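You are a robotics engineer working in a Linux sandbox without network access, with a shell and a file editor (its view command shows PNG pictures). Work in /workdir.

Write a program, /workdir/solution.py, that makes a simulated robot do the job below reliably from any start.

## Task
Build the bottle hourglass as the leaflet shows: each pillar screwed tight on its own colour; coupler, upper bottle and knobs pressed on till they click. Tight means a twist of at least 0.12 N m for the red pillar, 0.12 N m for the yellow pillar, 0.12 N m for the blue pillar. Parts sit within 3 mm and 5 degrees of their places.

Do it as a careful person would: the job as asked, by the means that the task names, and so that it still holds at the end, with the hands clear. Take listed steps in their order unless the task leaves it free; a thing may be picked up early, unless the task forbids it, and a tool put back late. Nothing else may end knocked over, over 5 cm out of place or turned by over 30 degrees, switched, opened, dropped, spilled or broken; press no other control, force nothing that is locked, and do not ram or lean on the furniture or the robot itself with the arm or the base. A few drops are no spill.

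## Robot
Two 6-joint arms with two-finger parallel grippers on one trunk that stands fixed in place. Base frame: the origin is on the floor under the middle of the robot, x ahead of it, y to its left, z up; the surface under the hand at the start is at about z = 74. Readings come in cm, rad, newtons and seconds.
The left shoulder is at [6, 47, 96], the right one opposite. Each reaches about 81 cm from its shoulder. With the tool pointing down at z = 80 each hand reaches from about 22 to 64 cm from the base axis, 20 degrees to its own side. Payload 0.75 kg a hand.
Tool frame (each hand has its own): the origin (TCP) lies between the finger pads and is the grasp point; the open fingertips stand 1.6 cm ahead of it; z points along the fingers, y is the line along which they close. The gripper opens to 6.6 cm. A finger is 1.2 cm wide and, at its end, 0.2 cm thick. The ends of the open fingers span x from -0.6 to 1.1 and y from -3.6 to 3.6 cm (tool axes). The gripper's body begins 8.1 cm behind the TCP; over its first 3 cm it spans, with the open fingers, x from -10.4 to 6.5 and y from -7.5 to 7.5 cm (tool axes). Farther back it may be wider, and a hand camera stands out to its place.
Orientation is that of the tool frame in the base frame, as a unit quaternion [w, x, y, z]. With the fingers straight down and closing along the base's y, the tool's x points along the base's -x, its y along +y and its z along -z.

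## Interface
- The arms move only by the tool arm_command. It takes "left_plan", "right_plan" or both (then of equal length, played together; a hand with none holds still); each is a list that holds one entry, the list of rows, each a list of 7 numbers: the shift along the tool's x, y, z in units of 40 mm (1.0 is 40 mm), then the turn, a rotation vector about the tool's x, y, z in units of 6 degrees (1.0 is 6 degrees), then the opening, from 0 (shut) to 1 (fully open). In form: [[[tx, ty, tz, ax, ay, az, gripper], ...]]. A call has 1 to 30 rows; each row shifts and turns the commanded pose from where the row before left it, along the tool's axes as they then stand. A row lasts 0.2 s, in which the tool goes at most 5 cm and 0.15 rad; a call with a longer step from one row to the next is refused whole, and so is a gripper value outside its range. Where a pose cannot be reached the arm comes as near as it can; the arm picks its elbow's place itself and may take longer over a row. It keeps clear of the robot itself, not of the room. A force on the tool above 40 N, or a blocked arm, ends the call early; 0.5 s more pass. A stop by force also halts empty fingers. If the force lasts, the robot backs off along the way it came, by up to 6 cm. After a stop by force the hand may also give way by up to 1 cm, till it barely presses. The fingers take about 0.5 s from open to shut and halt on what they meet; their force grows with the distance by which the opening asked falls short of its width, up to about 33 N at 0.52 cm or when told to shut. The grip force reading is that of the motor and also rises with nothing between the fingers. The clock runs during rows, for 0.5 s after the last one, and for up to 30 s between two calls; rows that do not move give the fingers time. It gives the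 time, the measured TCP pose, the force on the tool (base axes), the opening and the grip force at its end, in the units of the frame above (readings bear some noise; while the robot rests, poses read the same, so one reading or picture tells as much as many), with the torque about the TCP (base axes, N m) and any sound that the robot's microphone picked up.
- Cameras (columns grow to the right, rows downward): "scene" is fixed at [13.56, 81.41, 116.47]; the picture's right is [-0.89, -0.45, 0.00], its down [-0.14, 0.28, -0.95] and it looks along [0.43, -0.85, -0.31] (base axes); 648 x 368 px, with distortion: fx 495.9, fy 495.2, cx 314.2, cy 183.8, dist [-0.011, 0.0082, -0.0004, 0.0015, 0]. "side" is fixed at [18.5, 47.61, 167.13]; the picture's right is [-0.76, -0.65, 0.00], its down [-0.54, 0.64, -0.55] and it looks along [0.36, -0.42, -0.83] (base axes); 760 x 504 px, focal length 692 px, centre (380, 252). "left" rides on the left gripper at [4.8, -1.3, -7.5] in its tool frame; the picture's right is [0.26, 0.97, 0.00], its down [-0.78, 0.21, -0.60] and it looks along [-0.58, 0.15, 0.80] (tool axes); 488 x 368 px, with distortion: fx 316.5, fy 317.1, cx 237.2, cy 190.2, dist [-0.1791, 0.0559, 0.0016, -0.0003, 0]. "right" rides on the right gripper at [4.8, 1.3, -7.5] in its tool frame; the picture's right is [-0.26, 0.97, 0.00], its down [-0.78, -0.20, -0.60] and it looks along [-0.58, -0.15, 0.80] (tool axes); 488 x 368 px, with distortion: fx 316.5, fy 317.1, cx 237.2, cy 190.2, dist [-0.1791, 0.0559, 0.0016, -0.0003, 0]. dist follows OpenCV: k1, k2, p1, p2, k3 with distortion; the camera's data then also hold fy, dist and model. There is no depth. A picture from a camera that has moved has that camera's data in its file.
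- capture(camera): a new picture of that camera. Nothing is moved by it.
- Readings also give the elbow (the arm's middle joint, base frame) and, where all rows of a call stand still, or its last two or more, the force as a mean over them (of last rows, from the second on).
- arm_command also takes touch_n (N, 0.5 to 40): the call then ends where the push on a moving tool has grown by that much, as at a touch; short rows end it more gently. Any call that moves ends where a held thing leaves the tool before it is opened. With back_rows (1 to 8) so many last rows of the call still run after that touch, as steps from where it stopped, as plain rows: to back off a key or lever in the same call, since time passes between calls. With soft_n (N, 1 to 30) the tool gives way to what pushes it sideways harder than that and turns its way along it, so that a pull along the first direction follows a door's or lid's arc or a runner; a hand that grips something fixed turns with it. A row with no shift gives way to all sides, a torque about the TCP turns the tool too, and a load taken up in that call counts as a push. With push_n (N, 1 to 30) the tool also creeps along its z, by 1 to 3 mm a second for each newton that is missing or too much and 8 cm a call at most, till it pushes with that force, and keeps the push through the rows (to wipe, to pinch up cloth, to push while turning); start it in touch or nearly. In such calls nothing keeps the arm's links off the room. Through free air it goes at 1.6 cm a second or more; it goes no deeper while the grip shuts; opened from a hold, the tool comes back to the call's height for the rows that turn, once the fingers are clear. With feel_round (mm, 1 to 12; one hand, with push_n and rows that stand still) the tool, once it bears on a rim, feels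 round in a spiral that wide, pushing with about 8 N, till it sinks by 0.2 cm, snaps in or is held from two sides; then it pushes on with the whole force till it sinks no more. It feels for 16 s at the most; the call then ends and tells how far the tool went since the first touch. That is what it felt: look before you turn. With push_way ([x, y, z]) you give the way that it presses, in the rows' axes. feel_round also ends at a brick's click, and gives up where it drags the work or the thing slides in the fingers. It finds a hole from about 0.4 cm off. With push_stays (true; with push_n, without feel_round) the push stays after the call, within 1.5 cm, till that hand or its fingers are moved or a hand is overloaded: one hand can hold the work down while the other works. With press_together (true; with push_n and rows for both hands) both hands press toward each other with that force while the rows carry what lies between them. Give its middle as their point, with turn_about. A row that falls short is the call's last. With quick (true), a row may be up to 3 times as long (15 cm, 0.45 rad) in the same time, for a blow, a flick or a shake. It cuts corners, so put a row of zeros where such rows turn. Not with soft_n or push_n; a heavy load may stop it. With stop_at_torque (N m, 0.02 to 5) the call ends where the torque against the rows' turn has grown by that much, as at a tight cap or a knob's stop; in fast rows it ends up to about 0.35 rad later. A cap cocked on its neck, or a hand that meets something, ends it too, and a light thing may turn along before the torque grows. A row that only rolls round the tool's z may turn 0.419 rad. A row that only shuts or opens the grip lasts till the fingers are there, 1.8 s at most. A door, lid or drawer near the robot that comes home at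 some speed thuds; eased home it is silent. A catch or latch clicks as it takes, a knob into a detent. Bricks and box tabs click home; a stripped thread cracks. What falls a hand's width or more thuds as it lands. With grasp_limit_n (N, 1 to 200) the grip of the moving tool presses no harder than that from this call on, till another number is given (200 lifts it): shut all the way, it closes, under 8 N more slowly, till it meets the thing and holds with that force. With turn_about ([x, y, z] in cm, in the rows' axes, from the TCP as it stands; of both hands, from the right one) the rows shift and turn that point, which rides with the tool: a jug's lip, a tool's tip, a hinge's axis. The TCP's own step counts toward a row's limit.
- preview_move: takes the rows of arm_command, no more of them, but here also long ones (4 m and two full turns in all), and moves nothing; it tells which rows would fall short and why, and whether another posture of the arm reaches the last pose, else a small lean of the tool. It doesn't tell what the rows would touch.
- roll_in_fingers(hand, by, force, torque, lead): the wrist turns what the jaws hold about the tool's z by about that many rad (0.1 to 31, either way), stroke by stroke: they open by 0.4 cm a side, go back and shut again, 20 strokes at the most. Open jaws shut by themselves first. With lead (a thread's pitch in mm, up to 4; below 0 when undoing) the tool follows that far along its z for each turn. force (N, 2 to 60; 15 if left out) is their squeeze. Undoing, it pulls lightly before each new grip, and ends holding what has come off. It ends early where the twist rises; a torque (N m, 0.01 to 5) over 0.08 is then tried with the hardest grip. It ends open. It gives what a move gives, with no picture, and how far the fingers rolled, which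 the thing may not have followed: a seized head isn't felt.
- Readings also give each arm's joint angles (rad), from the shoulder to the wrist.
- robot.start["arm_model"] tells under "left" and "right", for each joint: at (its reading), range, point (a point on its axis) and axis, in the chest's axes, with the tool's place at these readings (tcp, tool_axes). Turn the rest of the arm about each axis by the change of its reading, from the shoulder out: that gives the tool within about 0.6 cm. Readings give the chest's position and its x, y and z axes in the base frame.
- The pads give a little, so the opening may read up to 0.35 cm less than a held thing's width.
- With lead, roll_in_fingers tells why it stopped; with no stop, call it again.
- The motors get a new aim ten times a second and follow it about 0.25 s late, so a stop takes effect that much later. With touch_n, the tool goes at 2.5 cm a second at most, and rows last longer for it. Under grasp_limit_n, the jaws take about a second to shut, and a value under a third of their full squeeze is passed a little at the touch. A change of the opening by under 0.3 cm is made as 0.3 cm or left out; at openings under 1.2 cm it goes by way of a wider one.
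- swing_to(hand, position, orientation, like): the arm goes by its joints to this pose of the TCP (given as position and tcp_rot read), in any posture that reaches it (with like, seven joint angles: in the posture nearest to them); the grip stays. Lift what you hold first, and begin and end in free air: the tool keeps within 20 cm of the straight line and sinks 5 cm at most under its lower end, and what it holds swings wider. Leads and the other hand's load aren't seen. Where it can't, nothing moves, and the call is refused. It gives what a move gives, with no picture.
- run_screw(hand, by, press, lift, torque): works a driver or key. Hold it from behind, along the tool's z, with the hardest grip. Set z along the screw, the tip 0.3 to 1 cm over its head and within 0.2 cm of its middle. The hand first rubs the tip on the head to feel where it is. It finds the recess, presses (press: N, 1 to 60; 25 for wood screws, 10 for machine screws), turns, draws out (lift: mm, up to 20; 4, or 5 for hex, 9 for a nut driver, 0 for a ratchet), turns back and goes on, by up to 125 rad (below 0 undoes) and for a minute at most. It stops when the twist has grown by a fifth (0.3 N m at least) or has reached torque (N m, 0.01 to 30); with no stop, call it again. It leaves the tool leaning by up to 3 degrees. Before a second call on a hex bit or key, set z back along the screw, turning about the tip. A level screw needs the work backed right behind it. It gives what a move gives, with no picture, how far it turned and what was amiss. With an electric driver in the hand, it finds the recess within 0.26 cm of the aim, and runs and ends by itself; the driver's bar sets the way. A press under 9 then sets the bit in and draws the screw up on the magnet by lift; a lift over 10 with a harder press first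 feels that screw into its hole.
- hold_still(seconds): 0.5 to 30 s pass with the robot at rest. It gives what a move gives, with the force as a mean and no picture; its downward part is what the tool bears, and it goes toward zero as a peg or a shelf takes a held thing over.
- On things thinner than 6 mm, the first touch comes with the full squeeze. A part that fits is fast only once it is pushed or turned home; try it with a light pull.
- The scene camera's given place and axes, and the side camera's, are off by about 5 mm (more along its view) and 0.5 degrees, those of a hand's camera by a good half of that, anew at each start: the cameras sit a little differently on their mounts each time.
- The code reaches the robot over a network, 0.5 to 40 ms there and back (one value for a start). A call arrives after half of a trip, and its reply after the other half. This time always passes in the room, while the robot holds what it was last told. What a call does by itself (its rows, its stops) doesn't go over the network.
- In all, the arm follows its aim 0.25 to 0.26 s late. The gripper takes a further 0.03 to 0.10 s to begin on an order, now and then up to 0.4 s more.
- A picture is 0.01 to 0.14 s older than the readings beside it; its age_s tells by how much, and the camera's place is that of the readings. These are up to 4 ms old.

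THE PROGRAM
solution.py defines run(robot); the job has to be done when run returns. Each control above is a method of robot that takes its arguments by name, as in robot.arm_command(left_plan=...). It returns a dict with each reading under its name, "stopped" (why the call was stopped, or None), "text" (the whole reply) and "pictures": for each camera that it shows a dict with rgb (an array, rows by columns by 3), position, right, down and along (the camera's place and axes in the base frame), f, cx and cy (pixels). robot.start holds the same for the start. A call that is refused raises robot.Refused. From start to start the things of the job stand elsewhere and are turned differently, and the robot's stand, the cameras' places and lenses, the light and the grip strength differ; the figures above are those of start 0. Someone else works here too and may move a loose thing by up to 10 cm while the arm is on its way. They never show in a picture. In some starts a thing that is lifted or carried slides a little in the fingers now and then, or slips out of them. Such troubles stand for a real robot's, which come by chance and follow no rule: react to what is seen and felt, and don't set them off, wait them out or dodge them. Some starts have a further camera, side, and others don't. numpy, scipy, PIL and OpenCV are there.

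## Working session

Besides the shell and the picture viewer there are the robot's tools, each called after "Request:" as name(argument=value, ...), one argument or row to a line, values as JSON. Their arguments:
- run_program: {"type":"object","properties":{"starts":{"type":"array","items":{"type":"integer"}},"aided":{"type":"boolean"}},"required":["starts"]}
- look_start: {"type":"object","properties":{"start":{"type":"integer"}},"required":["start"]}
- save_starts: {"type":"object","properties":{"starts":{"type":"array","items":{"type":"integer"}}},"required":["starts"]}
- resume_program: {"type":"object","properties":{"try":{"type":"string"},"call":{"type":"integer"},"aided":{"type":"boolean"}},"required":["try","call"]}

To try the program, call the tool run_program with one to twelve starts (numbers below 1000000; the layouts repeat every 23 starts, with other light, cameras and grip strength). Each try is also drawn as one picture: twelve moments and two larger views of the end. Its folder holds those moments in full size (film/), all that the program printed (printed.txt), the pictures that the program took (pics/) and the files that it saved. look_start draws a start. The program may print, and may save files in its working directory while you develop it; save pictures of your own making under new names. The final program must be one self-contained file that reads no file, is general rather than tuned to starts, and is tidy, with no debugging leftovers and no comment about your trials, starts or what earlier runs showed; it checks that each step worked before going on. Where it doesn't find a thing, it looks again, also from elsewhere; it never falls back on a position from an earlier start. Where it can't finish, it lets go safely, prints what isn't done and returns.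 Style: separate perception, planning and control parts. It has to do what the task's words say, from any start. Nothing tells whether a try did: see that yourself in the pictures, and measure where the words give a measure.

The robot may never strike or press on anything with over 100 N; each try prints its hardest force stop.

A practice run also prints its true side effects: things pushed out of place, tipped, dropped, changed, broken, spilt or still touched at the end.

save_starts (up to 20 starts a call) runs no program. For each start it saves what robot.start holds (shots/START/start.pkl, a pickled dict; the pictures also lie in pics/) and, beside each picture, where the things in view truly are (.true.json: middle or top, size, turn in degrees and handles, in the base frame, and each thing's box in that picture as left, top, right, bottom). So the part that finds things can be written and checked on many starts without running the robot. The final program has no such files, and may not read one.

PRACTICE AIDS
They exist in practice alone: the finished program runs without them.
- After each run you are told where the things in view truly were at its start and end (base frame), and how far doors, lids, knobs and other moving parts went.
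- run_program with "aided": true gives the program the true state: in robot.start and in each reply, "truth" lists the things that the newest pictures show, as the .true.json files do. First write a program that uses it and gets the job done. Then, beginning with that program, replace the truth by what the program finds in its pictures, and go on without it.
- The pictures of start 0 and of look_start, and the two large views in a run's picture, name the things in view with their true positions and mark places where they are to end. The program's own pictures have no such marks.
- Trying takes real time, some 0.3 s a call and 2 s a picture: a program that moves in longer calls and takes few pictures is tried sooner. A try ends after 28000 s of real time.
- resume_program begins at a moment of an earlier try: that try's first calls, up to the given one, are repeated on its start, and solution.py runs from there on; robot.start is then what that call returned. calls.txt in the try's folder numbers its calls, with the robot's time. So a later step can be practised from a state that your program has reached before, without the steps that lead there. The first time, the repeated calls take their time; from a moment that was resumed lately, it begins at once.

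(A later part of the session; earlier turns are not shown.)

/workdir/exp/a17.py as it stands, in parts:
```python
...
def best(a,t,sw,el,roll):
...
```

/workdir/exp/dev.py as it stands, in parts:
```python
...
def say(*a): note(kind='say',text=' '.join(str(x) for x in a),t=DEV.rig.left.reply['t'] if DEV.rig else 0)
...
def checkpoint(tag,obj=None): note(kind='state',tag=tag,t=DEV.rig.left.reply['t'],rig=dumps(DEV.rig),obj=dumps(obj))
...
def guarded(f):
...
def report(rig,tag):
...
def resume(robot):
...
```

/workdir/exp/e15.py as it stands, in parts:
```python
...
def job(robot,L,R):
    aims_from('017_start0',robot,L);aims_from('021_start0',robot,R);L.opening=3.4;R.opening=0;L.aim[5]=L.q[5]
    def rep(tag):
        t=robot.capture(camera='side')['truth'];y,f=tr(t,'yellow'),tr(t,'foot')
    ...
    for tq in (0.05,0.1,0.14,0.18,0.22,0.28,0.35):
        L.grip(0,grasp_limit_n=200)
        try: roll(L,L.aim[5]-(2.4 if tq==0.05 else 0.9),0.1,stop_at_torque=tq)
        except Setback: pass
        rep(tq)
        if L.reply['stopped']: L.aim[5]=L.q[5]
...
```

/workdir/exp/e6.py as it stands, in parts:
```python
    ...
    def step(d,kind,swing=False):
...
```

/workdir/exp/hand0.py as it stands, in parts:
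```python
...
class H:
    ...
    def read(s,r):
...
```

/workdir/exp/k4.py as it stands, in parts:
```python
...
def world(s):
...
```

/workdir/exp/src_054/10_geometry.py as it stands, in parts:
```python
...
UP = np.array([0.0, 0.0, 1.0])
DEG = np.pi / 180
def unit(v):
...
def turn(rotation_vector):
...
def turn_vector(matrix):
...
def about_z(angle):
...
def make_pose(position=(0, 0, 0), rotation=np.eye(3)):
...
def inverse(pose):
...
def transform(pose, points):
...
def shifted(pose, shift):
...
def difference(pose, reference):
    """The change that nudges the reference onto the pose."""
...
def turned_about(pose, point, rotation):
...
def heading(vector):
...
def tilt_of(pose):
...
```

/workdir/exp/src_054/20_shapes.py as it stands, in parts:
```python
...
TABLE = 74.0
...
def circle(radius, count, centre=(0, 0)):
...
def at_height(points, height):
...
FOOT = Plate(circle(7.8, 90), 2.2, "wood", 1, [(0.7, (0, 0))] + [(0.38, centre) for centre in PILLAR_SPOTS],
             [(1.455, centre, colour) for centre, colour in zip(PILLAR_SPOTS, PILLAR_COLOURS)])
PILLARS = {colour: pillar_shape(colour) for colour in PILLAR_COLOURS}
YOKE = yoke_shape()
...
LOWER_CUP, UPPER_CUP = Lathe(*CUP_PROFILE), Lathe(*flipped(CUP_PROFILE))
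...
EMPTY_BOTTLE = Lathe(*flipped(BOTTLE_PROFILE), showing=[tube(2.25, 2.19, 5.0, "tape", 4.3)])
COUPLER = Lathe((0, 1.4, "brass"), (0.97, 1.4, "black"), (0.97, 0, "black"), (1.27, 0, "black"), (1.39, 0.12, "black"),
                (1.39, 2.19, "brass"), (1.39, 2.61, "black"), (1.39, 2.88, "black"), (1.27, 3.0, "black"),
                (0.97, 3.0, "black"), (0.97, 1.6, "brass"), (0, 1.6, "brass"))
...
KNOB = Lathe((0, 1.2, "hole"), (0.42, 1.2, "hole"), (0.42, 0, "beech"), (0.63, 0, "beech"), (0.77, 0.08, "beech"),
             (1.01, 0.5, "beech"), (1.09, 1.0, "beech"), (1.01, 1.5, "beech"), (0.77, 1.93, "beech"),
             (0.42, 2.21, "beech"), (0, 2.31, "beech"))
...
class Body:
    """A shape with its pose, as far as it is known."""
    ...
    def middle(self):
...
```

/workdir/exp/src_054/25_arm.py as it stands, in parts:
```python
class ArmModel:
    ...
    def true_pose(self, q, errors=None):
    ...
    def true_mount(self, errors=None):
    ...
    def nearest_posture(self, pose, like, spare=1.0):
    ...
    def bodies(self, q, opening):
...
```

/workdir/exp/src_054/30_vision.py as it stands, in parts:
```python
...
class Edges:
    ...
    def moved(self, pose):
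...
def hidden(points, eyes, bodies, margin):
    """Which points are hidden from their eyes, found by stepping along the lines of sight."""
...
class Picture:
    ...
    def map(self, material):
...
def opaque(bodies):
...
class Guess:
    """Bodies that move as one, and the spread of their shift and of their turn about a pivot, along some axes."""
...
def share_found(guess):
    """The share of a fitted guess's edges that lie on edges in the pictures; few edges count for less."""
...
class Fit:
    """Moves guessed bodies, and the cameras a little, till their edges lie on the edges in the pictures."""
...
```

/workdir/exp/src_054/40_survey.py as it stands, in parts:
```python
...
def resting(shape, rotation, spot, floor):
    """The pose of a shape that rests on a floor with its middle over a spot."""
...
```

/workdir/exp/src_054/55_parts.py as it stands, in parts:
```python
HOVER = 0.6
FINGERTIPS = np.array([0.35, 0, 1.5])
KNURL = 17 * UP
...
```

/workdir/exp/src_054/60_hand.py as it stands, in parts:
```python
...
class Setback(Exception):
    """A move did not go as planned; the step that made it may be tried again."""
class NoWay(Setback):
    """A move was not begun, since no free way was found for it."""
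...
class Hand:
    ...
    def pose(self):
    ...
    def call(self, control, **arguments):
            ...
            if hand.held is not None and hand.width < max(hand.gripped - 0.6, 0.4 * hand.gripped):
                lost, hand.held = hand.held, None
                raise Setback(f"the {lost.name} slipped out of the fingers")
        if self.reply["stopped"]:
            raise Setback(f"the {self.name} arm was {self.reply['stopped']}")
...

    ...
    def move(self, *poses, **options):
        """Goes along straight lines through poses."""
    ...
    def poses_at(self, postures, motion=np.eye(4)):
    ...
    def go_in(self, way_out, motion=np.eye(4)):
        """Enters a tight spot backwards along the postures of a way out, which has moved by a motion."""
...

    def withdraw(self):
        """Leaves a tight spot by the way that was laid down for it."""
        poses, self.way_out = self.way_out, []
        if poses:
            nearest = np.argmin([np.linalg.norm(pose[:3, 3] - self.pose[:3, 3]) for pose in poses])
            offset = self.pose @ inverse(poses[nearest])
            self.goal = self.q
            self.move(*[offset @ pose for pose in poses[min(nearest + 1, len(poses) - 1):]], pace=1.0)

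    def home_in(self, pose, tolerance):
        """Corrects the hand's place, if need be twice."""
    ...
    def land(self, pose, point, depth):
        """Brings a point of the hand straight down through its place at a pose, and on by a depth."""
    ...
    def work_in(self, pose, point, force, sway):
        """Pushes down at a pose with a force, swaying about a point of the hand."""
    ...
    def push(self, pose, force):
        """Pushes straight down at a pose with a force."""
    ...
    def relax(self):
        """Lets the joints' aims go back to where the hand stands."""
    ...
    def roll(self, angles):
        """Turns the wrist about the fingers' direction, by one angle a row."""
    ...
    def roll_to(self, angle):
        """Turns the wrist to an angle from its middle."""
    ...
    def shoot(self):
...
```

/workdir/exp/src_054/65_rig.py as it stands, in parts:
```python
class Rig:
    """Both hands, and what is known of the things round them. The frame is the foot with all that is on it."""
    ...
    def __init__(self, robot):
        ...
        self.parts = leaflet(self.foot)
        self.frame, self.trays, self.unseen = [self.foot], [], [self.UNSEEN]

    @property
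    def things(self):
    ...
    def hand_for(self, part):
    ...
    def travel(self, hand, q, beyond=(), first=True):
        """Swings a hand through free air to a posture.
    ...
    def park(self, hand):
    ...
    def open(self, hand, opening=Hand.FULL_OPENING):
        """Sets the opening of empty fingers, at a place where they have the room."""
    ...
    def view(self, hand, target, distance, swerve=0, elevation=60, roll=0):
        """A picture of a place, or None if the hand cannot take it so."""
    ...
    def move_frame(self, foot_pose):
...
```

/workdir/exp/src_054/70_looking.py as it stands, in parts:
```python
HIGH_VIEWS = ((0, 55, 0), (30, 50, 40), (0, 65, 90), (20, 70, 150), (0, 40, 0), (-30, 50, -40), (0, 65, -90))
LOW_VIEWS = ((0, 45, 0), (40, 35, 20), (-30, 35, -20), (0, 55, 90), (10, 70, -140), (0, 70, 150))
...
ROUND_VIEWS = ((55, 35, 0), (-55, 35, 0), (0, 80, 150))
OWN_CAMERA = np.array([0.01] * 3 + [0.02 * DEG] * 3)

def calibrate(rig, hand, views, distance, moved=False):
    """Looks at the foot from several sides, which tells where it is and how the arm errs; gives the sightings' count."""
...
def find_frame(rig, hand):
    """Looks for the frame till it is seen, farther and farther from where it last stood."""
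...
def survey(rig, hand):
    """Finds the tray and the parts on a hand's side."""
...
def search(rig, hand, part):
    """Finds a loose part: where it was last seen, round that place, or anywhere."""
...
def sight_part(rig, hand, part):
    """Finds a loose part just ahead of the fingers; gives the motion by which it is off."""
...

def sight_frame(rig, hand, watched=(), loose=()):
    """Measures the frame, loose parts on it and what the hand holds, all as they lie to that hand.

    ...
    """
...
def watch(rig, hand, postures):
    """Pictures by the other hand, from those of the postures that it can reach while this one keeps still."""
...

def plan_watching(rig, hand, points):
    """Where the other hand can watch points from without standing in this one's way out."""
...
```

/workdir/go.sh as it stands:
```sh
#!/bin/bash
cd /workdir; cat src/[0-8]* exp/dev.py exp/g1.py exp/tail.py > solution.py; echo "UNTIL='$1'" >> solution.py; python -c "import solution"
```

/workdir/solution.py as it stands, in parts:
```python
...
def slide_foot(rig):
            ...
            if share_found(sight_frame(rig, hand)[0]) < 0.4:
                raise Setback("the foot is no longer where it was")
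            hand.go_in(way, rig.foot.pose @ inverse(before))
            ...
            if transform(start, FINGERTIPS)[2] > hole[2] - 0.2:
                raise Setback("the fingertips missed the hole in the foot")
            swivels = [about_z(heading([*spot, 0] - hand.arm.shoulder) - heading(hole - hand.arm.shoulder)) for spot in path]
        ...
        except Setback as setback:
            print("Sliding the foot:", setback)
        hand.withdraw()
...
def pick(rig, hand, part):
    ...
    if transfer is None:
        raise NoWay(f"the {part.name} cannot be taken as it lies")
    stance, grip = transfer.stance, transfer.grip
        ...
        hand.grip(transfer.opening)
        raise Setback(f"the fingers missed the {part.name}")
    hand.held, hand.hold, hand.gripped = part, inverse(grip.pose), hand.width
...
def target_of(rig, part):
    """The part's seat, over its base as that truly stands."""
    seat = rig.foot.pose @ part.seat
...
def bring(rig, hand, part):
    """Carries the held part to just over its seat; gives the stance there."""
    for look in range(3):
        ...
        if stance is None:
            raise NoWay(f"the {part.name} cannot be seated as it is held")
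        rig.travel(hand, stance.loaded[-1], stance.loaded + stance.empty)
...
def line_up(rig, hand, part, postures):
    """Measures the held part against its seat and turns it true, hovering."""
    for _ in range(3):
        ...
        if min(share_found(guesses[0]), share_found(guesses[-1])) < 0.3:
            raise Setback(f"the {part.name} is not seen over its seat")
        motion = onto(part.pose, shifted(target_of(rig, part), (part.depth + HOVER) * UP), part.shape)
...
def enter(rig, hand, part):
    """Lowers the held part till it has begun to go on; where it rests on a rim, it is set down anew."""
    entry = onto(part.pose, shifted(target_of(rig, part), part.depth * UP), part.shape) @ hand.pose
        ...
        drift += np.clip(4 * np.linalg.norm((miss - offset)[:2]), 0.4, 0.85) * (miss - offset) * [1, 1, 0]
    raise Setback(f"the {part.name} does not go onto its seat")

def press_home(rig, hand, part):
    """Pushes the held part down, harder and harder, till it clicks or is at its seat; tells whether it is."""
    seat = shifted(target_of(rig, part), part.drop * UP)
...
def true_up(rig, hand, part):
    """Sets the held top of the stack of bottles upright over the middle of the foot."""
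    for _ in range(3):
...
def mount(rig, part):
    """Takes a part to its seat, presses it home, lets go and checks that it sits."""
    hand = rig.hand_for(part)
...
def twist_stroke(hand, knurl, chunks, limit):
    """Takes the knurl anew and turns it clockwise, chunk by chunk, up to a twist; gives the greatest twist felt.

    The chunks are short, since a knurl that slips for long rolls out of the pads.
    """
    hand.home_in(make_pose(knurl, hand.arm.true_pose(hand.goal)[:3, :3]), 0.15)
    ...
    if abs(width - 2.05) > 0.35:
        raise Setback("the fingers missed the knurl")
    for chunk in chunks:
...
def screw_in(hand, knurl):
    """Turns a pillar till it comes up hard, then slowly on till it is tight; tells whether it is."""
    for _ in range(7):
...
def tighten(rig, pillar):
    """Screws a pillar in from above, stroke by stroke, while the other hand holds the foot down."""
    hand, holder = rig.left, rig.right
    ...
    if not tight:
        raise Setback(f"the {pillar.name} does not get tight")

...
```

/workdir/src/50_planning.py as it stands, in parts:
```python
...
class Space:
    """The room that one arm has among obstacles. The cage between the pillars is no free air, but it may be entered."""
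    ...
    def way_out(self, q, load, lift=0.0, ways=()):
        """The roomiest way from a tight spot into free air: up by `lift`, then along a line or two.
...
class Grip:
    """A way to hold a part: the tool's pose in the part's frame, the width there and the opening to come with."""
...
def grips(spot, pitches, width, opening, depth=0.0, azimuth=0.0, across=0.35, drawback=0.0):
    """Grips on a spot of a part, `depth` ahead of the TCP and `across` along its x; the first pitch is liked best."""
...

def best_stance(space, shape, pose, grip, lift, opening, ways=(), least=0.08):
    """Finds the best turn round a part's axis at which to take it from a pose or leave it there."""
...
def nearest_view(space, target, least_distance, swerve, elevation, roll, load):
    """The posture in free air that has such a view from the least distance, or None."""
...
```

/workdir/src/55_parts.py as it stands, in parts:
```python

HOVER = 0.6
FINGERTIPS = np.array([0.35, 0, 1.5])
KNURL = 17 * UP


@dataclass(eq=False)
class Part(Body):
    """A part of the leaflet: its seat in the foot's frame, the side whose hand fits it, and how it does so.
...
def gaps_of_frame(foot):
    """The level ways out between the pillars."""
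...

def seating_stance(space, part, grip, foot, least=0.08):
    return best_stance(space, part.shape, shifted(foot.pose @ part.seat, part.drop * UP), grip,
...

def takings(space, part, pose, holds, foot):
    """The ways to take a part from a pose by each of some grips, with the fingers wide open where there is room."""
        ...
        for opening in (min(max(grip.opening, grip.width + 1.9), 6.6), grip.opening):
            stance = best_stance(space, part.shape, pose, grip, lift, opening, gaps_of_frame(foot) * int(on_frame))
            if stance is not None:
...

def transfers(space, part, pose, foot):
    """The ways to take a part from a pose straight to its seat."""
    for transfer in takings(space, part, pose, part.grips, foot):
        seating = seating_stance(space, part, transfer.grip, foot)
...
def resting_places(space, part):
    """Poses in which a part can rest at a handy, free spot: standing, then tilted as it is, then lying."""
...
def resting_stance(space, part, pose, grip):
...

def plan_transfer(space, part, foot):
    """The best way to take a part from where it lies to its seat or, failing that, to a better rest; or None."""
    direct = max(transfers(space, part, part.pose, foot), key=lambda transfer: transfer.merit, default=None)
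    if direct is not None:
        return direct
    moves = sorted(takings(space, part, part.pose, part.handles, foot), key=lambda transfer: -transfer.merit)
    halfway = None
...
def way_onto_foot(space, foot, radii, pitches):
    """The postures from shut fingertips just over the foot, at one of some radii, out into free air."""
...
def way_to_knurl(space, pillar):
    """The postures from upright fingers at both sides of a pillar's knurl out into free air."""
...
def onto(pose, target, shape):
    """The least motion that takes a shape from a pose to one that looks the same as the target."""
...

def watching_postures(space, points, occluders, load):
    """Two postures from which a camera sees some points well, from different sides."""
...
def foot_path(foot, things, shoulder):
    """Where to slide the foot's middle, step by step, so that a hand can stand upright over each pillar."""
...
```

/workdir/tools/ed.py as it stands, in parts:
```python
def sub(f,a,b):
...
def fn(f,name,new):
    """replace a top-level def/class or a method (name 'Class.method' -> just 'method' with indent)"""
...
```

View /workdir/v/a.png

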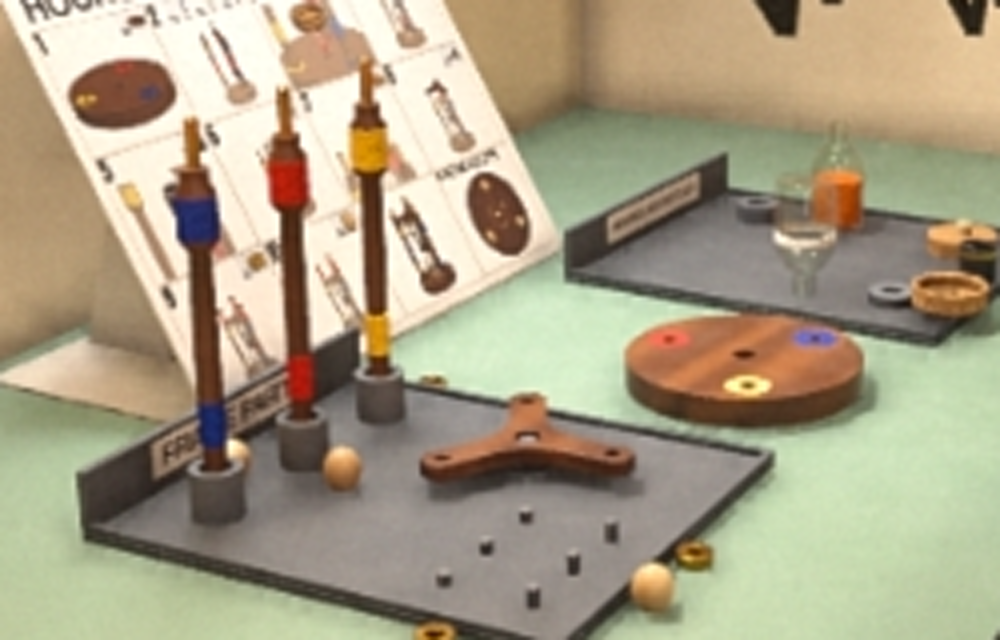

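```bash
cd /workdir; python - <<'E'
exec(open('/workdir/tools/ed.py').read())
sub('55','def takings(space, part, pose, holds, foot):','def takings(space, part, pose, holds, foot, least):')
sub('55','opening, gaps_of_frame(foot) * int(on_frame))','opening, gaps_of_frame(foot) * int(on_frame), least)')
sub('55','def transfers(space, part, pose, foot):','def transfers(space, part, pose, foot, least=ROOMY):')
sub('55','takings(space, part, pose, part.grips, foot)','takings(space, part, pose, part.grips, foot, least)')
sub('55','def plan_transfer(space, part, foot):','def plan_transfer(space, part, foot, least=ROOMY):')
sub('55','max(transfers(space, part, part.pose, foot),','max(transfers(space, part, part.pose, foot, least),')
sub('55','part.handles, foot),','part.handles, foot, least),')
sub('55','grip, foot, least=0.08):','grip, foot, least=ROOMY):')
sub('50','ways=(), least=0.08):','ways=(), least=ROOMY):')
sub('50','''@dataclass
class Load:''','''# The least gap between a hand and other things: as a rule, and as a last resort.
ROOMY, GRAZING = 0.08, -0.15


@dataclass
class Load:''')
fn('55','watching_postures','''
def watching_postures(space, points, occluders, load, elevations):
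    """Two postures from which a camera sees some points well, from different sides."""
    views, target = [], points.mean(0)
    for swerve, elevation in itertools.product(range(-60, 61, 20), elevations):
        q = nearest_view(space, target, 12, swerve, elevation, 0, load)
        if q is not None:
            eye = (space.arm.true_pose(q) @ space.arm.true_mount())[:3, 3]
            seen = 1 - hidden(points, eye, occluders, 0.2).mean()
            views.append(((seen + 0.05) ** 2 / np.linalg.norm(eye - target) * np.cos(elevation * DEG), heading(eye - target), q))
    pair = max(itertools.combinations(views, 2), default=views,
               key=lambda ab: ab[0][0] * ab[1][0] * (abs(np.sin(ab[0][1] - ab[1][1])) + 0.05))
    return [q for _, _, q in sorted(pair, key=lambda view: view[0])]
''')
fn('70','plan_watching','''
def plan_watching(rig, hand):
    """Where the other hand can watch the lower end of the held part without standing in this one's way out.

    A knob is watched from below, since only its hole shows how it leans.
    """
    rig.open(hand.other)
    part, far = hand.held, hand.arm.nearest_posture(hand.way_out[-1], hand.q)
    room = rig.space(hand.other).bodies + ([] if far is None else hand.arm.bodies(far, hand.FULL_OPENING))
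    rim = transform(part.pose, part.shape.points[part.shape.points[:, 2] < 1.1])
    occluders = hand.bodies() + opaque([body for body in rig.things if body is not part])
    for elevations in [(-30, -18)] * (part.shape is KNOB) + [(15, 30, 45)]:
        postures = watching_postures(Space(hand.other.arm, room), np.vstack([rim, rim - 0.4 * UP]), occluders,
                                     hand.other.load, elevations)
        if postures:
            break
    return postures
''')
fn('70','sight_frame','''
def find_in_fingers(pictures, hand, things, spread):
    """Tries the held part turned in the fingers and slid down in them, and keeps what suits the pictures best."""
    part, pinch, axes = hand.held, transform(hand.pose, FINGERTIPS), hand.pose[:3, :3]
    down, start = unit(axes[:, 1] * axes[2, 1] - UP), hand.pose @ hand.hold
    trials = [Guess([Body(part.name, part.shape, shifted(turned_about(start, pinch, turn(axes[:, 1] * angle * DEG)), slide * down))],
                    spread, pinch, axes)
              for angle in (0, -7, 7, -15, 15, -26, 26) for slide in np.arange(0, part.shape.height / 7, 0.8)]
    for guess in trials:
        copies = [copy.copy(picture) for picture in pictures]
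        for reach in (16, 2):
            Fit(copies, [guess], [body for body in things if body is not part], OWN_CAMERA).run(reach)
    part.pose = max(trials, key=lambda guess: np.sum(guess.support - 0.35)).bodies[0].pose


def sight_frame(rig, hand, watched=(), loose=()):
    """Measures the frame, loose parts on it and what the hand holds, all as they lie to that hand.

    `watched` are pictures by the other hand. It gives the guesses, the frame's first.
    """
    pictures = [hand.shoot(), *watched]
    cameras = np.array([OWN_CAMERA] + [1.5 * Fit.CAMERA_SPREAD] * len(watched))
    rig.move_frame(make_pose([*rig.foot.pose[:2, 3], TABLE], about_z(heading(rig.foot.pose[:, 0]))))
    guesses = [Guess(list(rig.frame), np.array([0.35, 0.35, 0.1, 0.003, 0.003, 0.03]))]
    held = []
    if hand.held is not None:
        turns = [0.02, 0.06, 0.02] if hand.held.shape is not KNOB else [0.1 if watched else 0.003] * 3
        held = [Guess([hand.held], np.array([0.2, 0.05, 0.2, *turns]), hand.pose[:3, 3], hand.pose[:3, :3])]
    for reach in (28, 2):
        Fit(pictures, guesses + held, rig.things, cameras).run(reach)
    if held and share_found(held[0]) < 0.5:
        say('find_in_fingers', share_found(held[0]))
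        find_in_fingers(pictures, hand, rig.things, held[0].spread)
        Fit(pictures, guesses + held, rig.things, cameras).run(2)
    if loose:
        guesses[0].bodies = [body for body in rig.frame if body not in loose]
        guesses += [Guess([body], np.array([0.15, 0.15, 0.3, 0.02, 0.02, 0.02])) for body in loose]
        Fit(pictures, guesses + held, rig.things, cameras).run(12)
    if held and share_found(held[0]) > UNSURE:
        hand.hold = inverse(hand.pose) @ hand.held.pose
    say('sight', [(len(g.support), round(float(share_found(g)), 2)) for g in guesses + held])
    return guesses + held
''')
sub('70','''OWN_CAMERA = ''','''UNSURE = 0.36
OWN_CAMERA = ''')
fn('60','withdraw','''
    def withdraw(self):
        """Leaves a tight spot by the way that was laid down for it."""
        if self.way_out:
            nearest = np.argmin([np.linalg.norm(pose[:3, 3] - self.pose[:3, 3]) for pose in self.way_out])
            offset = self.pose @ inverse(self.way_out[nearest])
            self.goal = self.q
            self.move(*[offset @ pose for pose in self.way_out[min(nearest + 1, len(self.way_out) - 1):]], pace=1.0)
            self.way_out = []
''')
sub('60','''                lost, hand.held = hand.held, None
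''','''                lost, hand.held = hand.held, None
                lost.pose = resting(lost.shape, np.eye(3), lost.middle, TABLE)
''')
E
cat > src/75_steps.py <<'E'


# ======================================================================================
# The steps of the leaflet
# ======================================================================================

# Readings of the wrist, N m; up to 0.1 of them is its own friction.
SEATED_TWIST, TIGHT_TWIST = 0.17, 0.23


def look_round(rig):
    """Calibrates both arms on the foot and finds the trays and the parts."""
    for hand in rig.hands:
        if hand.pose[2, 3] < 106:
            hand.move(shifted(hand.pose, (107 - hand.pose[2, 3]) * UP))
    for hand in rig.hands:
        rig.park(hand.other)
        if calibrate(rig, hand, HIGH_VIEWS, 24) < 3:
            find_frame(rig, hand)
            calibrate(rig, hand, HIGH_VIEWS, 24)
    for hand in rig.hands:
        survey(rig, hand)
    rig.unseen = []


def slide_foot(rig, hand):
    """Slides the foot by its middle hole along its path."""
    way = way_onto_foot(rig.space(hand, alone=True), rig.foot, [0], (74, 68, 62, 56, 50))
    rig.open(hand, 0)
    rig.travel(hand, way[-1], way)
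    before = rig.foot.pose
    if share_found(sight_frame(rig, hand)[0]) < 0.45:
        raise Setback("the foot is no longer where it was")
    hand.go_in(way, rig.foot.pose @ inverse(before))
    if share_found(sight_frame(rig, hand)[0]) < UNSURE:
        raise Setback("the foot is no longer where it was")
    hole, path = transform(rig.foot.pose, UP * FOOT.height), foot_path(rig.foot, rig.things, rig.left.arm.shoulder)
    hand.land(shifted(hand.pose, hole - transform(hand.pose, FINGERTIPS)), FINGERTIPS, 0.8)
    start = hand.pose
    say('hole', transform(start, FINGERTIPS) - hole)
    if transform(start, FINGERTIPS)[2] > hole[2] - 0.2:
        raise Setback("the fingertips missed the hole in the foot")
    swivels = [about_z(heading([*spot, 0] - hand.arm.shoulder) - heading(hole - hand.arm.shoulder)) for spot in path]
    poses = [shifted(turned_about(start, hole, swivel), [*spot - hole[:2], 0]) for spot, swivel in zip(path, swivels)]
    hand.way_out = [poses[-1], shifted(poses[-1], 4 * UP)]
    hand.move(*poses[3:], poses[-1], pace=0.6, force=5 * unit([*path[-1] - path[0], 0]) - 4 * UP)
    say('slid', transform(hand.pose, FINGERTIPS) - [*path[-1], hole[2]])
    hand.relax()
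    rig.move_frame(shifted(rig.foot.pose, (transform(hand.pose, FINGERTIPS) - hole) * [1, 1, 0]))


def place_foot(rig):
    """Brings the foot to where the hands can work over it, and calibrates both arms there."""
    for _ in range(7):
        if np.linalg.norm(foot_path(rig.foot, rig.things, rig.left.arm.shoulder)[-1] - rig.foot.pose[:2, 3]) < 2:
            break
        hand = min(rig.hands, key=lambda hand: (hand.held is not None, np.linalg.norm(hand.arm.shoulder - rig.foot.middle)))
        try:
            slide_foot(rig, hand)
        except Setback as setback:
            print("Sliding the foot:", setback)
            say('SETBACK', setback)
        back_off(rig)
        find_frame(rig, hand)
    if len(rig.frame) == 1:
        for hand in rig.hands:
            calibrate(rig, hand, LOW_VIEWS, 16)


def release(hand, opening, way_out):
    hand.held = None
    hand.grip(opening)
    hand.way_out = hand.poses_at(way_out)
    hand.withdraw()


def set_down(rig, hand, poses):
    """Rests the held part at the first of some poses that the hand can give it."""
    part, space, grip = hand.held, rig.space(hand, alone=True), Grip(inverse(hand.hold), hand.width, hand.width + 1.2)
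    stance = next(filter(None, (resting_stance(space, part, pose, grip) for pose in poses)), None)
    if stance is None:
        raise NoWay(f"there is no place for the {part.name}")
    rig.travel(hand, stance.loaded[-1], stance.loaded + stance.empty)
    hand.go_in(stance.loaded)
    hand.move(shifted(hand.way_out[0], -0.15 * UP), pace=0.5, force=-UP)
    hand.relax()
    release(hand, grip.opening, stance.empty)


def put_away(rig, hand):
    if hand.held is not None:
        set_down(rig, hand, resting_places(rig.space(hand, alone=True), hand.held))


def take(rig, hand, part, transfer):
    """Grips a loose part and lifts it into free air."""
    stance, grip = transfer.stance, transfer.grip
    rig.open(hand, transfer.opening)
    rig.travel(hand, stance.empty[-1], stance.empty + stance.loaded)
    motion = sight_part(rig, hand, part)
    hand.go_in(stance.empty, motion)
    motion = sight_part(rig, hand, part) @ motion
    hand.home_in(hand.poses_at([stance.q], motion)[0], 0.1)
    hand.grip(0)
    say('took', part.name, hand.width, grip.width, round(np.arcsin(-grip.pose[2, 2]) / DEG), stance.merit)
    if not max(grip.width - 0.5, 0.3 * grip.width) < hand.width < grip.width + 0.6:
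        hand.grip(transfer.opening)
        raise Setback(f"the fingers missed the {part.name}")
    hand.held, hand.hold, hand.gripped = part, inverse(grip.pose), hand.width
    hand.way_out = hand.poses_at(stance.loaded, motion)
    hand.withdraw()


def pick(rig, hand, part):
    """Finds a loose part and takes it so that it can be seated; one that lies badly is first moved."""
    put_away(rig, hand)
    for _ in range(4):
        search(rig, hand, part)
        space = rig.space(hand, [part], alone=True)
        transfer = plan_transfer(space, part, rig.foot) or plan_transfer(space, part, rig.foot, GRAZING)
        if transfer is None:
            break
        take(rig, hand, part, transfer)
        if transfer.rest is None:
            return
        set_down(rig, hand, [transfer.rest])
    raise Setback(f"the {part.name} cannot be taken as it lies")


def target_of(rig, part):
    """The part's seat, over its base as that truly stands."""
    if part.base is rig.foot or part.shape is YOKE:
        return rig.foot.pose @ part.seat
    return part.base.pose @ inverse(part.base.seat) @ part.seat


def bring(rig, hand, part):
    """Carries the held part to just over its seat; gives the stance there."""
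    for _ in range(3):
        grip, space = Grip(inverse(hand.hold), hand.width, part.grips[0].opening), rig.space(hand, alone=True)
        stance = seating_stance(space, part, grip, rig.foot) or seating_stance(space, part, grip, rig.foot, GRAZING)
        if stance is None:
            put_away(rig, hand)
            raise Setback(f"the {part.name} cannot be seated as it is held")
        rig.travel(hand, stance.loaded[-1], stance.loaded + stance.empty)
        frame = sight_frame(rig, hand)[0]
        if len(frame.support) > 40 and share_found(frame) < UNSURE:
            find_frame(rig, hand.other)
            if len(rig.frame) <= 4:
                place_foot(rig)
            continue
        planned = hand.arm.true_pose(stance.q)
        motion = onto(planned @ hand.hold, shifted(rig.foot.pose @ part.seat, part.drop * UP), part.shape)
        change = difference(motion @ planned, planned)
        say('bring', change)
        if np.linalg.norm(change[:3]) < 0.6 and np.linalg.norm(change[3:]) < 0.1:
            hand.way_out = hand.poses_at(stance.loaded, motion)
            over = hand.way_out[0][2, 3] + part.depth - part.drop + HOVER - 0.1
            hand.move(*[pose for pose in hand.way_out[::-1] if pose[2, 3] > over], pace=0.8)
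            return stance
    raise Setback(f"the {part.name} was not brought to its seat")


def line_up(rig, hand, part, postures):
    """Measures the held part against its seat and turns it true, hovering."""
    bases = [part.base] * (part.base is not rig.foot)
    for _ in range(3):
        guesses = sight_frame(rig, hand, watch(rig, hand, postures), bases)
        postures.reverse()
        if min(share_found(guesses[0]), share_found(guesses[-1])) < UNSURE:
            raise Setback(f"the {part.name} is not seen over its seat")
        if bases and part.base is rig.frame[-1] and len(guesses[1].support) > 100 and share_found(guesses[1]) < 0.3:
            raise Setback(f"the {rig.frame.pop().name} has left its seat")
        motion = onto(part.pose, shifted(target_of(rig, part), (part.depth + HOVER) * UP), part.shape)
        if np.linalg.norm(turn_vector(motion[:3, :3])) < (0.12 if part.shape is KNOB else 0.06):
            return
        hand.move(motion @ hand.pose, pace=0.5)


def enter(rig, hand, part):
    """Lowers the held part till it has begun to go on; where it rests on a rim, it is set down anew."""
    entry = onto(part.pose, shifted(target_of(rig, part), part.depth * UP), part.shape) @ hand.pose
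    mouth, drift = hand.hold[:3, 3], np.zeros(3)
    for offset in at_height(np.vstack([np.zeros((3, 2)), circle(0.1, 4)]), 0):
        hand.land(shifted(entry, offset - drift), mouth, 0.45)
        miss = transform(hand.pose, mouth) - transform(entry, mouth)
        say('enter', offset, drift, miss)
        if miss[2] > 0.3:
            break
        if miss[2] > -0.25 and np.linalg.norm((miss - offset)[:2]) < 0.2:
            hand.work_in(shifted(entry, offset - drift - 0.4 * UP), mouth, 3, 0.5)
            say('stir', transform(hand.pose, mouth) - transform(entry, mouth), hand.force)
        if transform(hand.pose, mouth)[2] < transform(entry, mouth)[2] - 0.25:
            return
        drift += np.clip(4 * np.linalg.norm((miss - offset)[:2]), 0.4, 0.85) * (miss - offset) * [1, 1, 0]
    raise Setback(f"the {part.name} does not go onto its seat")


def press_home(rig, hand, part):
    """Pushes the held part down, harder and harder, till it clicks or is at its seat; tells whether it is."""
    home = aim = onto(part.pose, shifted(target_of(rig, part), part.drop * UP), part.shape) @ hand.pose
    hand.heard = ""
    for force in np.arange(2, part.force + 1, 3):
        if force < 6:
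            hand.work_in(aim, hand.hold[:3, 3], force, 0.3)
        else:
            hand.push(aim, force)
        miss = (hand.pose - home)[:3, 3]
        seated = "snap" in hand.heard or "click" in hand.heard if part.clicks else miss[2] < 0.15
        if seated or force + 3 > part.force: say('press', force, miss, hand.force, hand.width, hand.heard)
        if seated:
            break
        aim = shifted(aim, -0.7 * miss * [1, 1, 0])
        aim = shifted(home, np.clip((aim - home)[:3, 3], -0.5, 0.5))
    hand.relax()
    return seated


def true_up(rig, hand, part):
    """Sets the held top of the stack of bottles upright over the middle of the foot."""
    for _ in range(2):
        guesses = sight_frame(rig, hand, [hand.other.shoot()])
        seat = rig.foot.pose @ part.seat
        motion = onto(part.pose, shifted(seat, (part.pose - seat)[2, 3] * UP), part.shape)
        shift = np.linalg.norm(transform(motion, part.middle) - part.middle)
        say('true_up', transform(motion, part.middle) - part.middle, turn_vector(motion[:3, :3]))
        if min(map(share_found, guesses)) < UNSURE or shift < 0.15 and tilt_of(motion) < 2.5 * DEG:
            return
        hand.work_in(motion @ hand.pose, hand.hold[:3, 3], 2, 0.2)
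        hand.relax()


def sits(rig, hand, part, postures):
    """Whether a part of the frame is seen to sit at its seat; in doubt the other hand looks from elsewhere too."""
    pictures = []
    for q in postures or [hand.other.q]:
        part.pose = rig.foot.pose @ part.seat
        pictures += watch(rig, hand, [q])
        guess = sight_frame(rig, hand, pictures, [part])[1]
        off = inverse(rig.foot.pose @ part.seat) @ part.pose
        say('seated', part.name, share_found(guess), off[:3, 3], tilt_of(off) / DEG)
        if share_found(guess) > 0.42 and np.linalg.norm(off[:2, 3]) < 0.3 and off[2, 3] < 0.25 and tilt_of(off) < 4 * DEG:
            return True
    return False


def mount(rig, part):
    """Takes a part to its seat, presses it home, lets go and checks that it sits."""
    hand = rig.hand_for(part)
    if hand.held is not part:
        pick(rig, hand, part)
    stance = bring(rig, hand, part)
    postures = plan_watching(rig, hand)
    line_up(rig, hand, part, postures)
    enter(rig, hand, part)
    home = press_home(rig, hand, part)
    if home and part.shape in (COUPLER, EMPTY_BOTTLE, UPPER_CUP):
        true_up(rig, hand, part)
    release(hand, part.grips[0].opening, stance.empty)
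    rig.frame.append(part)
    seen = sits(rig, hand, part, postures)
    if not (home if part.clicks else seen):
        raise Setback(f"the {rig.frame.pop().name} does not sit")
    if not seen:
        part.pose = rig.foot.pose @ part.seat


def twist_stroke(hand, knurl, chunks, limit):
    """Takes the knurl anew and turns it clockwise, chunk by chunk, up to a twist; gives the greatest twist felt.

    The chunks are short, since a knurl that slips for long rolls out of the pads.
    """
    hand.home_in(make_pose(knurl, hand.arm.true_pose(hand.goal)[:3, :3]), 0.15)
    hand.grip(0, 22)
    width, peak = hand.width, 0.0
    if abs(width - 2.05) > 0.35:
        raise Setback("the fingers missed the knurl")
    for chunk in chunks:
        hand.roll(chunk)
        peak = max(peak, hand.twist)
        say('twist', hand.twist, hand.width, hand.pose[:3, 3] - knurl, round(hand.aim[5] - hand.q[5], 4))
        if peak > limit or hand.width < width - 0.15:
            break
    hand.grip(3.6)
    return peak


def screw_in(hand, knurl):
    """Turns a pillar till it comes up hard, then slowly on till it is tight; tells whether it is."""
    for _ in range(7):
        hand.roll_to(-2.8)
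        if twist_stroke(hand, knurl, [(0.4, 0.2, 0.1)] * 8, SEATED_TWIST) > SEATED_TWIST:
            hand.roll_to(-0.4)
            if twist_stroke(hand, knurl, [(0.08, 0.07)] * 5, TIGHT_TWIST + 0.05) > TIGHT_TWIST:
                return True
    return False


def tighten(rig, pillar):
    """Screws a pillar in from above, stroke by stroke, while the other hand holds the foot down."""
    hand, holder = rig.left, rig.right
    way = way_to_knurl(rig.space(hand, alone=True), pillar)
    swept = [body for roll in np.linspace(-2.8, 2.8, 8) for body in hand.arm.bodies(way[0] + np.eye(6)[5] * roll, 3.6)]
    room = Space(holder.arm, rig.space(holder, alone=True).bodies + swept + hand.arm.bodies(way[-1], 3.6))
    descent = way_onto_foot(room, rig.foot, (2.5, 4, 5), (30, 36, 27))
    rig.open(holder, 0)
    rig.travel(holder, descent[-1], descent)
    before = rig.foot.pose
    if share_found(sight_frame(rig, holder)[0]) < UNSURE:
        find_frame(rig, holder)
        raise Setback("the foot is no longer where it was")
    holder.go_in(descent, rig.foot.pose @ inverse(before))
    holder.move(shifted(holder.pose, -0.8 * UP), pace=0.5, force=-14 * UP)
    say('holder', holder.force, transform(inverse(rig.foot.pose) @ holder.pose, FINGERTIPS))
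    rig.move_frame(before)
    rig.open(hand, 3.6)
    rig.travel(hand, way[-1], first=False)
    hand.go_in(way, sight_part(rig, hand, pillar))
    sight_part(rig, hand, pillar)
    tight = screw_in(hand, transform(pillar.pose, KNURL))
    if tight:
        pillar.seat = make_pose([*pillar.seat[:2, 3], TIGHT_PILLAR])
        rig.loose.remove(pillar)
    pillar.pose = rig.foot.pose @ pillar.seat
    hand.roll_to(0)
    hand.withdraw()
    holder.move(holder.way_out[0], pace=0.5)
    sight_frame(rig, holder, [hand.shoot()])
    holder.withdraw()
    rig.park(holder)
    if not tight:
        raise Setback(f"the {pillar.name} does not get tight")


def back_off(rig):
    """Brings both hands into free air; fingers that hold something fixed let go first."""
    for hand in rig.hands:
        for _ in range(3):
            try:
                if hand.held is None and hand.width > hand.opening + 0.3:
                    hand.grip(hand.width + 1.0)
                hand.withdraw()
                break
            except Setback as setback:
                print("Backing off:", setback)
                hand.way_out = [hand.pose, hand.pose @ make_pose([0, 0, -3])]
        hand.way_out = []


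def persist(rig, step, *arguments, tries=6):
    """Does a step; after a setback the hands back off and it is begun anew."""
    for left in reversed(range(tries)):
        try:
            return step(rig, *arguments)
        except Setback as setback:
            print("Setback:", setback)
            say('RETRY', setback)
            back_off(rig)
            if not left:
                raise


def fit_up_to(rig, last):
    """Mounts and tightens whatever is not done yet, up to a part."""
    for part in rig.parts[:rig.parts.index(last) + 1]:
        if part not in rig.frame:
            mount(rig, part)
        if part in rig.loose:
            tighten(rig, part)


def clear_hands(rig):
    for hand in rig.hands:
        put_away(rig, hand)
        rig.park(hand)
E
python - <<'E'
exec(open('/workdir/tools/ed.py').read())
sub('65','''        self.frame, self.trays, self.unseen = [self.foot], [], [self.UNSEEN]
''','''        self.frame, self.trays, self.unseen = [self.foot], [], [self.UNSEEN]
        self.loose = [part for part in self.parts if part.shape in PILLARS.values()]
''')
sub('55','HOVER = 0.6\n','HOVER = 0.6\nTIGHT_PILLAR = 1.45\n')
E
cat > exp/g1.py <<'E'
def run(robot):
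    rig,tag=resume(robot) if robot.start['t']>5 else (Rig(robot),'start')
    if not hasattr(rig,'loose'): rig.loose=[p for p in rig.parts[:3] if p.seat[2,3]>1.5]
    S=[('start',None),('surveyed',lambda:(persist(rig,look_round),say('missing',[p.name for p in rig.parts if p.pose is None]))),('calibrated',lambda:(persist(rig,place_foot),say('foot',rig.foot.pose[:2,3],np.array(rig.calibration.surprises).round(0))))]
    for p in rig.parts:
        S+=[('mounted '+p.name,lambda p=p:(persist(rig,fit_up_to,p),report(rig,p.name)))]
    S+=[('clear',lambda:(persist(rig,clear_hands),report(rig,'all')))]
    tag=tag.replace('tight','mounted')
    for name,f in S[[n for n,_ in S].index(tag)+1:]:
        f();checkpoint(name)
        if name==globals().get('UNTIL'): break
run=guarded(run)
E
./go.sh ''; time OMP_NUM_THREADS=1 python - <<'E'
exec(open('/workdir/exp/k4.py').read().split("if __name__")[0])
rig=world(12);p=min(rig.parts,key=lambda p:np.linalg.norm(p.middle[:2]-(65,10)))
for o in rig.parts[:9]: o.pose=rig.foot.pose@o.seat;rig.frame.append(o)
T=plan_transfer(rig.space(rig.left,[p],alone=True),p,rig.foot,GRAZING);print(T and (T.merit,T.stance.merit,T.stance.q,T.opening))
E
```

```text
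(np.float64(0.10716499720884798), np.float64(-0.18255598296425218), array([ 0.48,  1.13,  0.87,  0.62,  0.52, -0.94]), 2.6)
real	0m0.879s
user	0m0.852s
sys	0m0.056s
```

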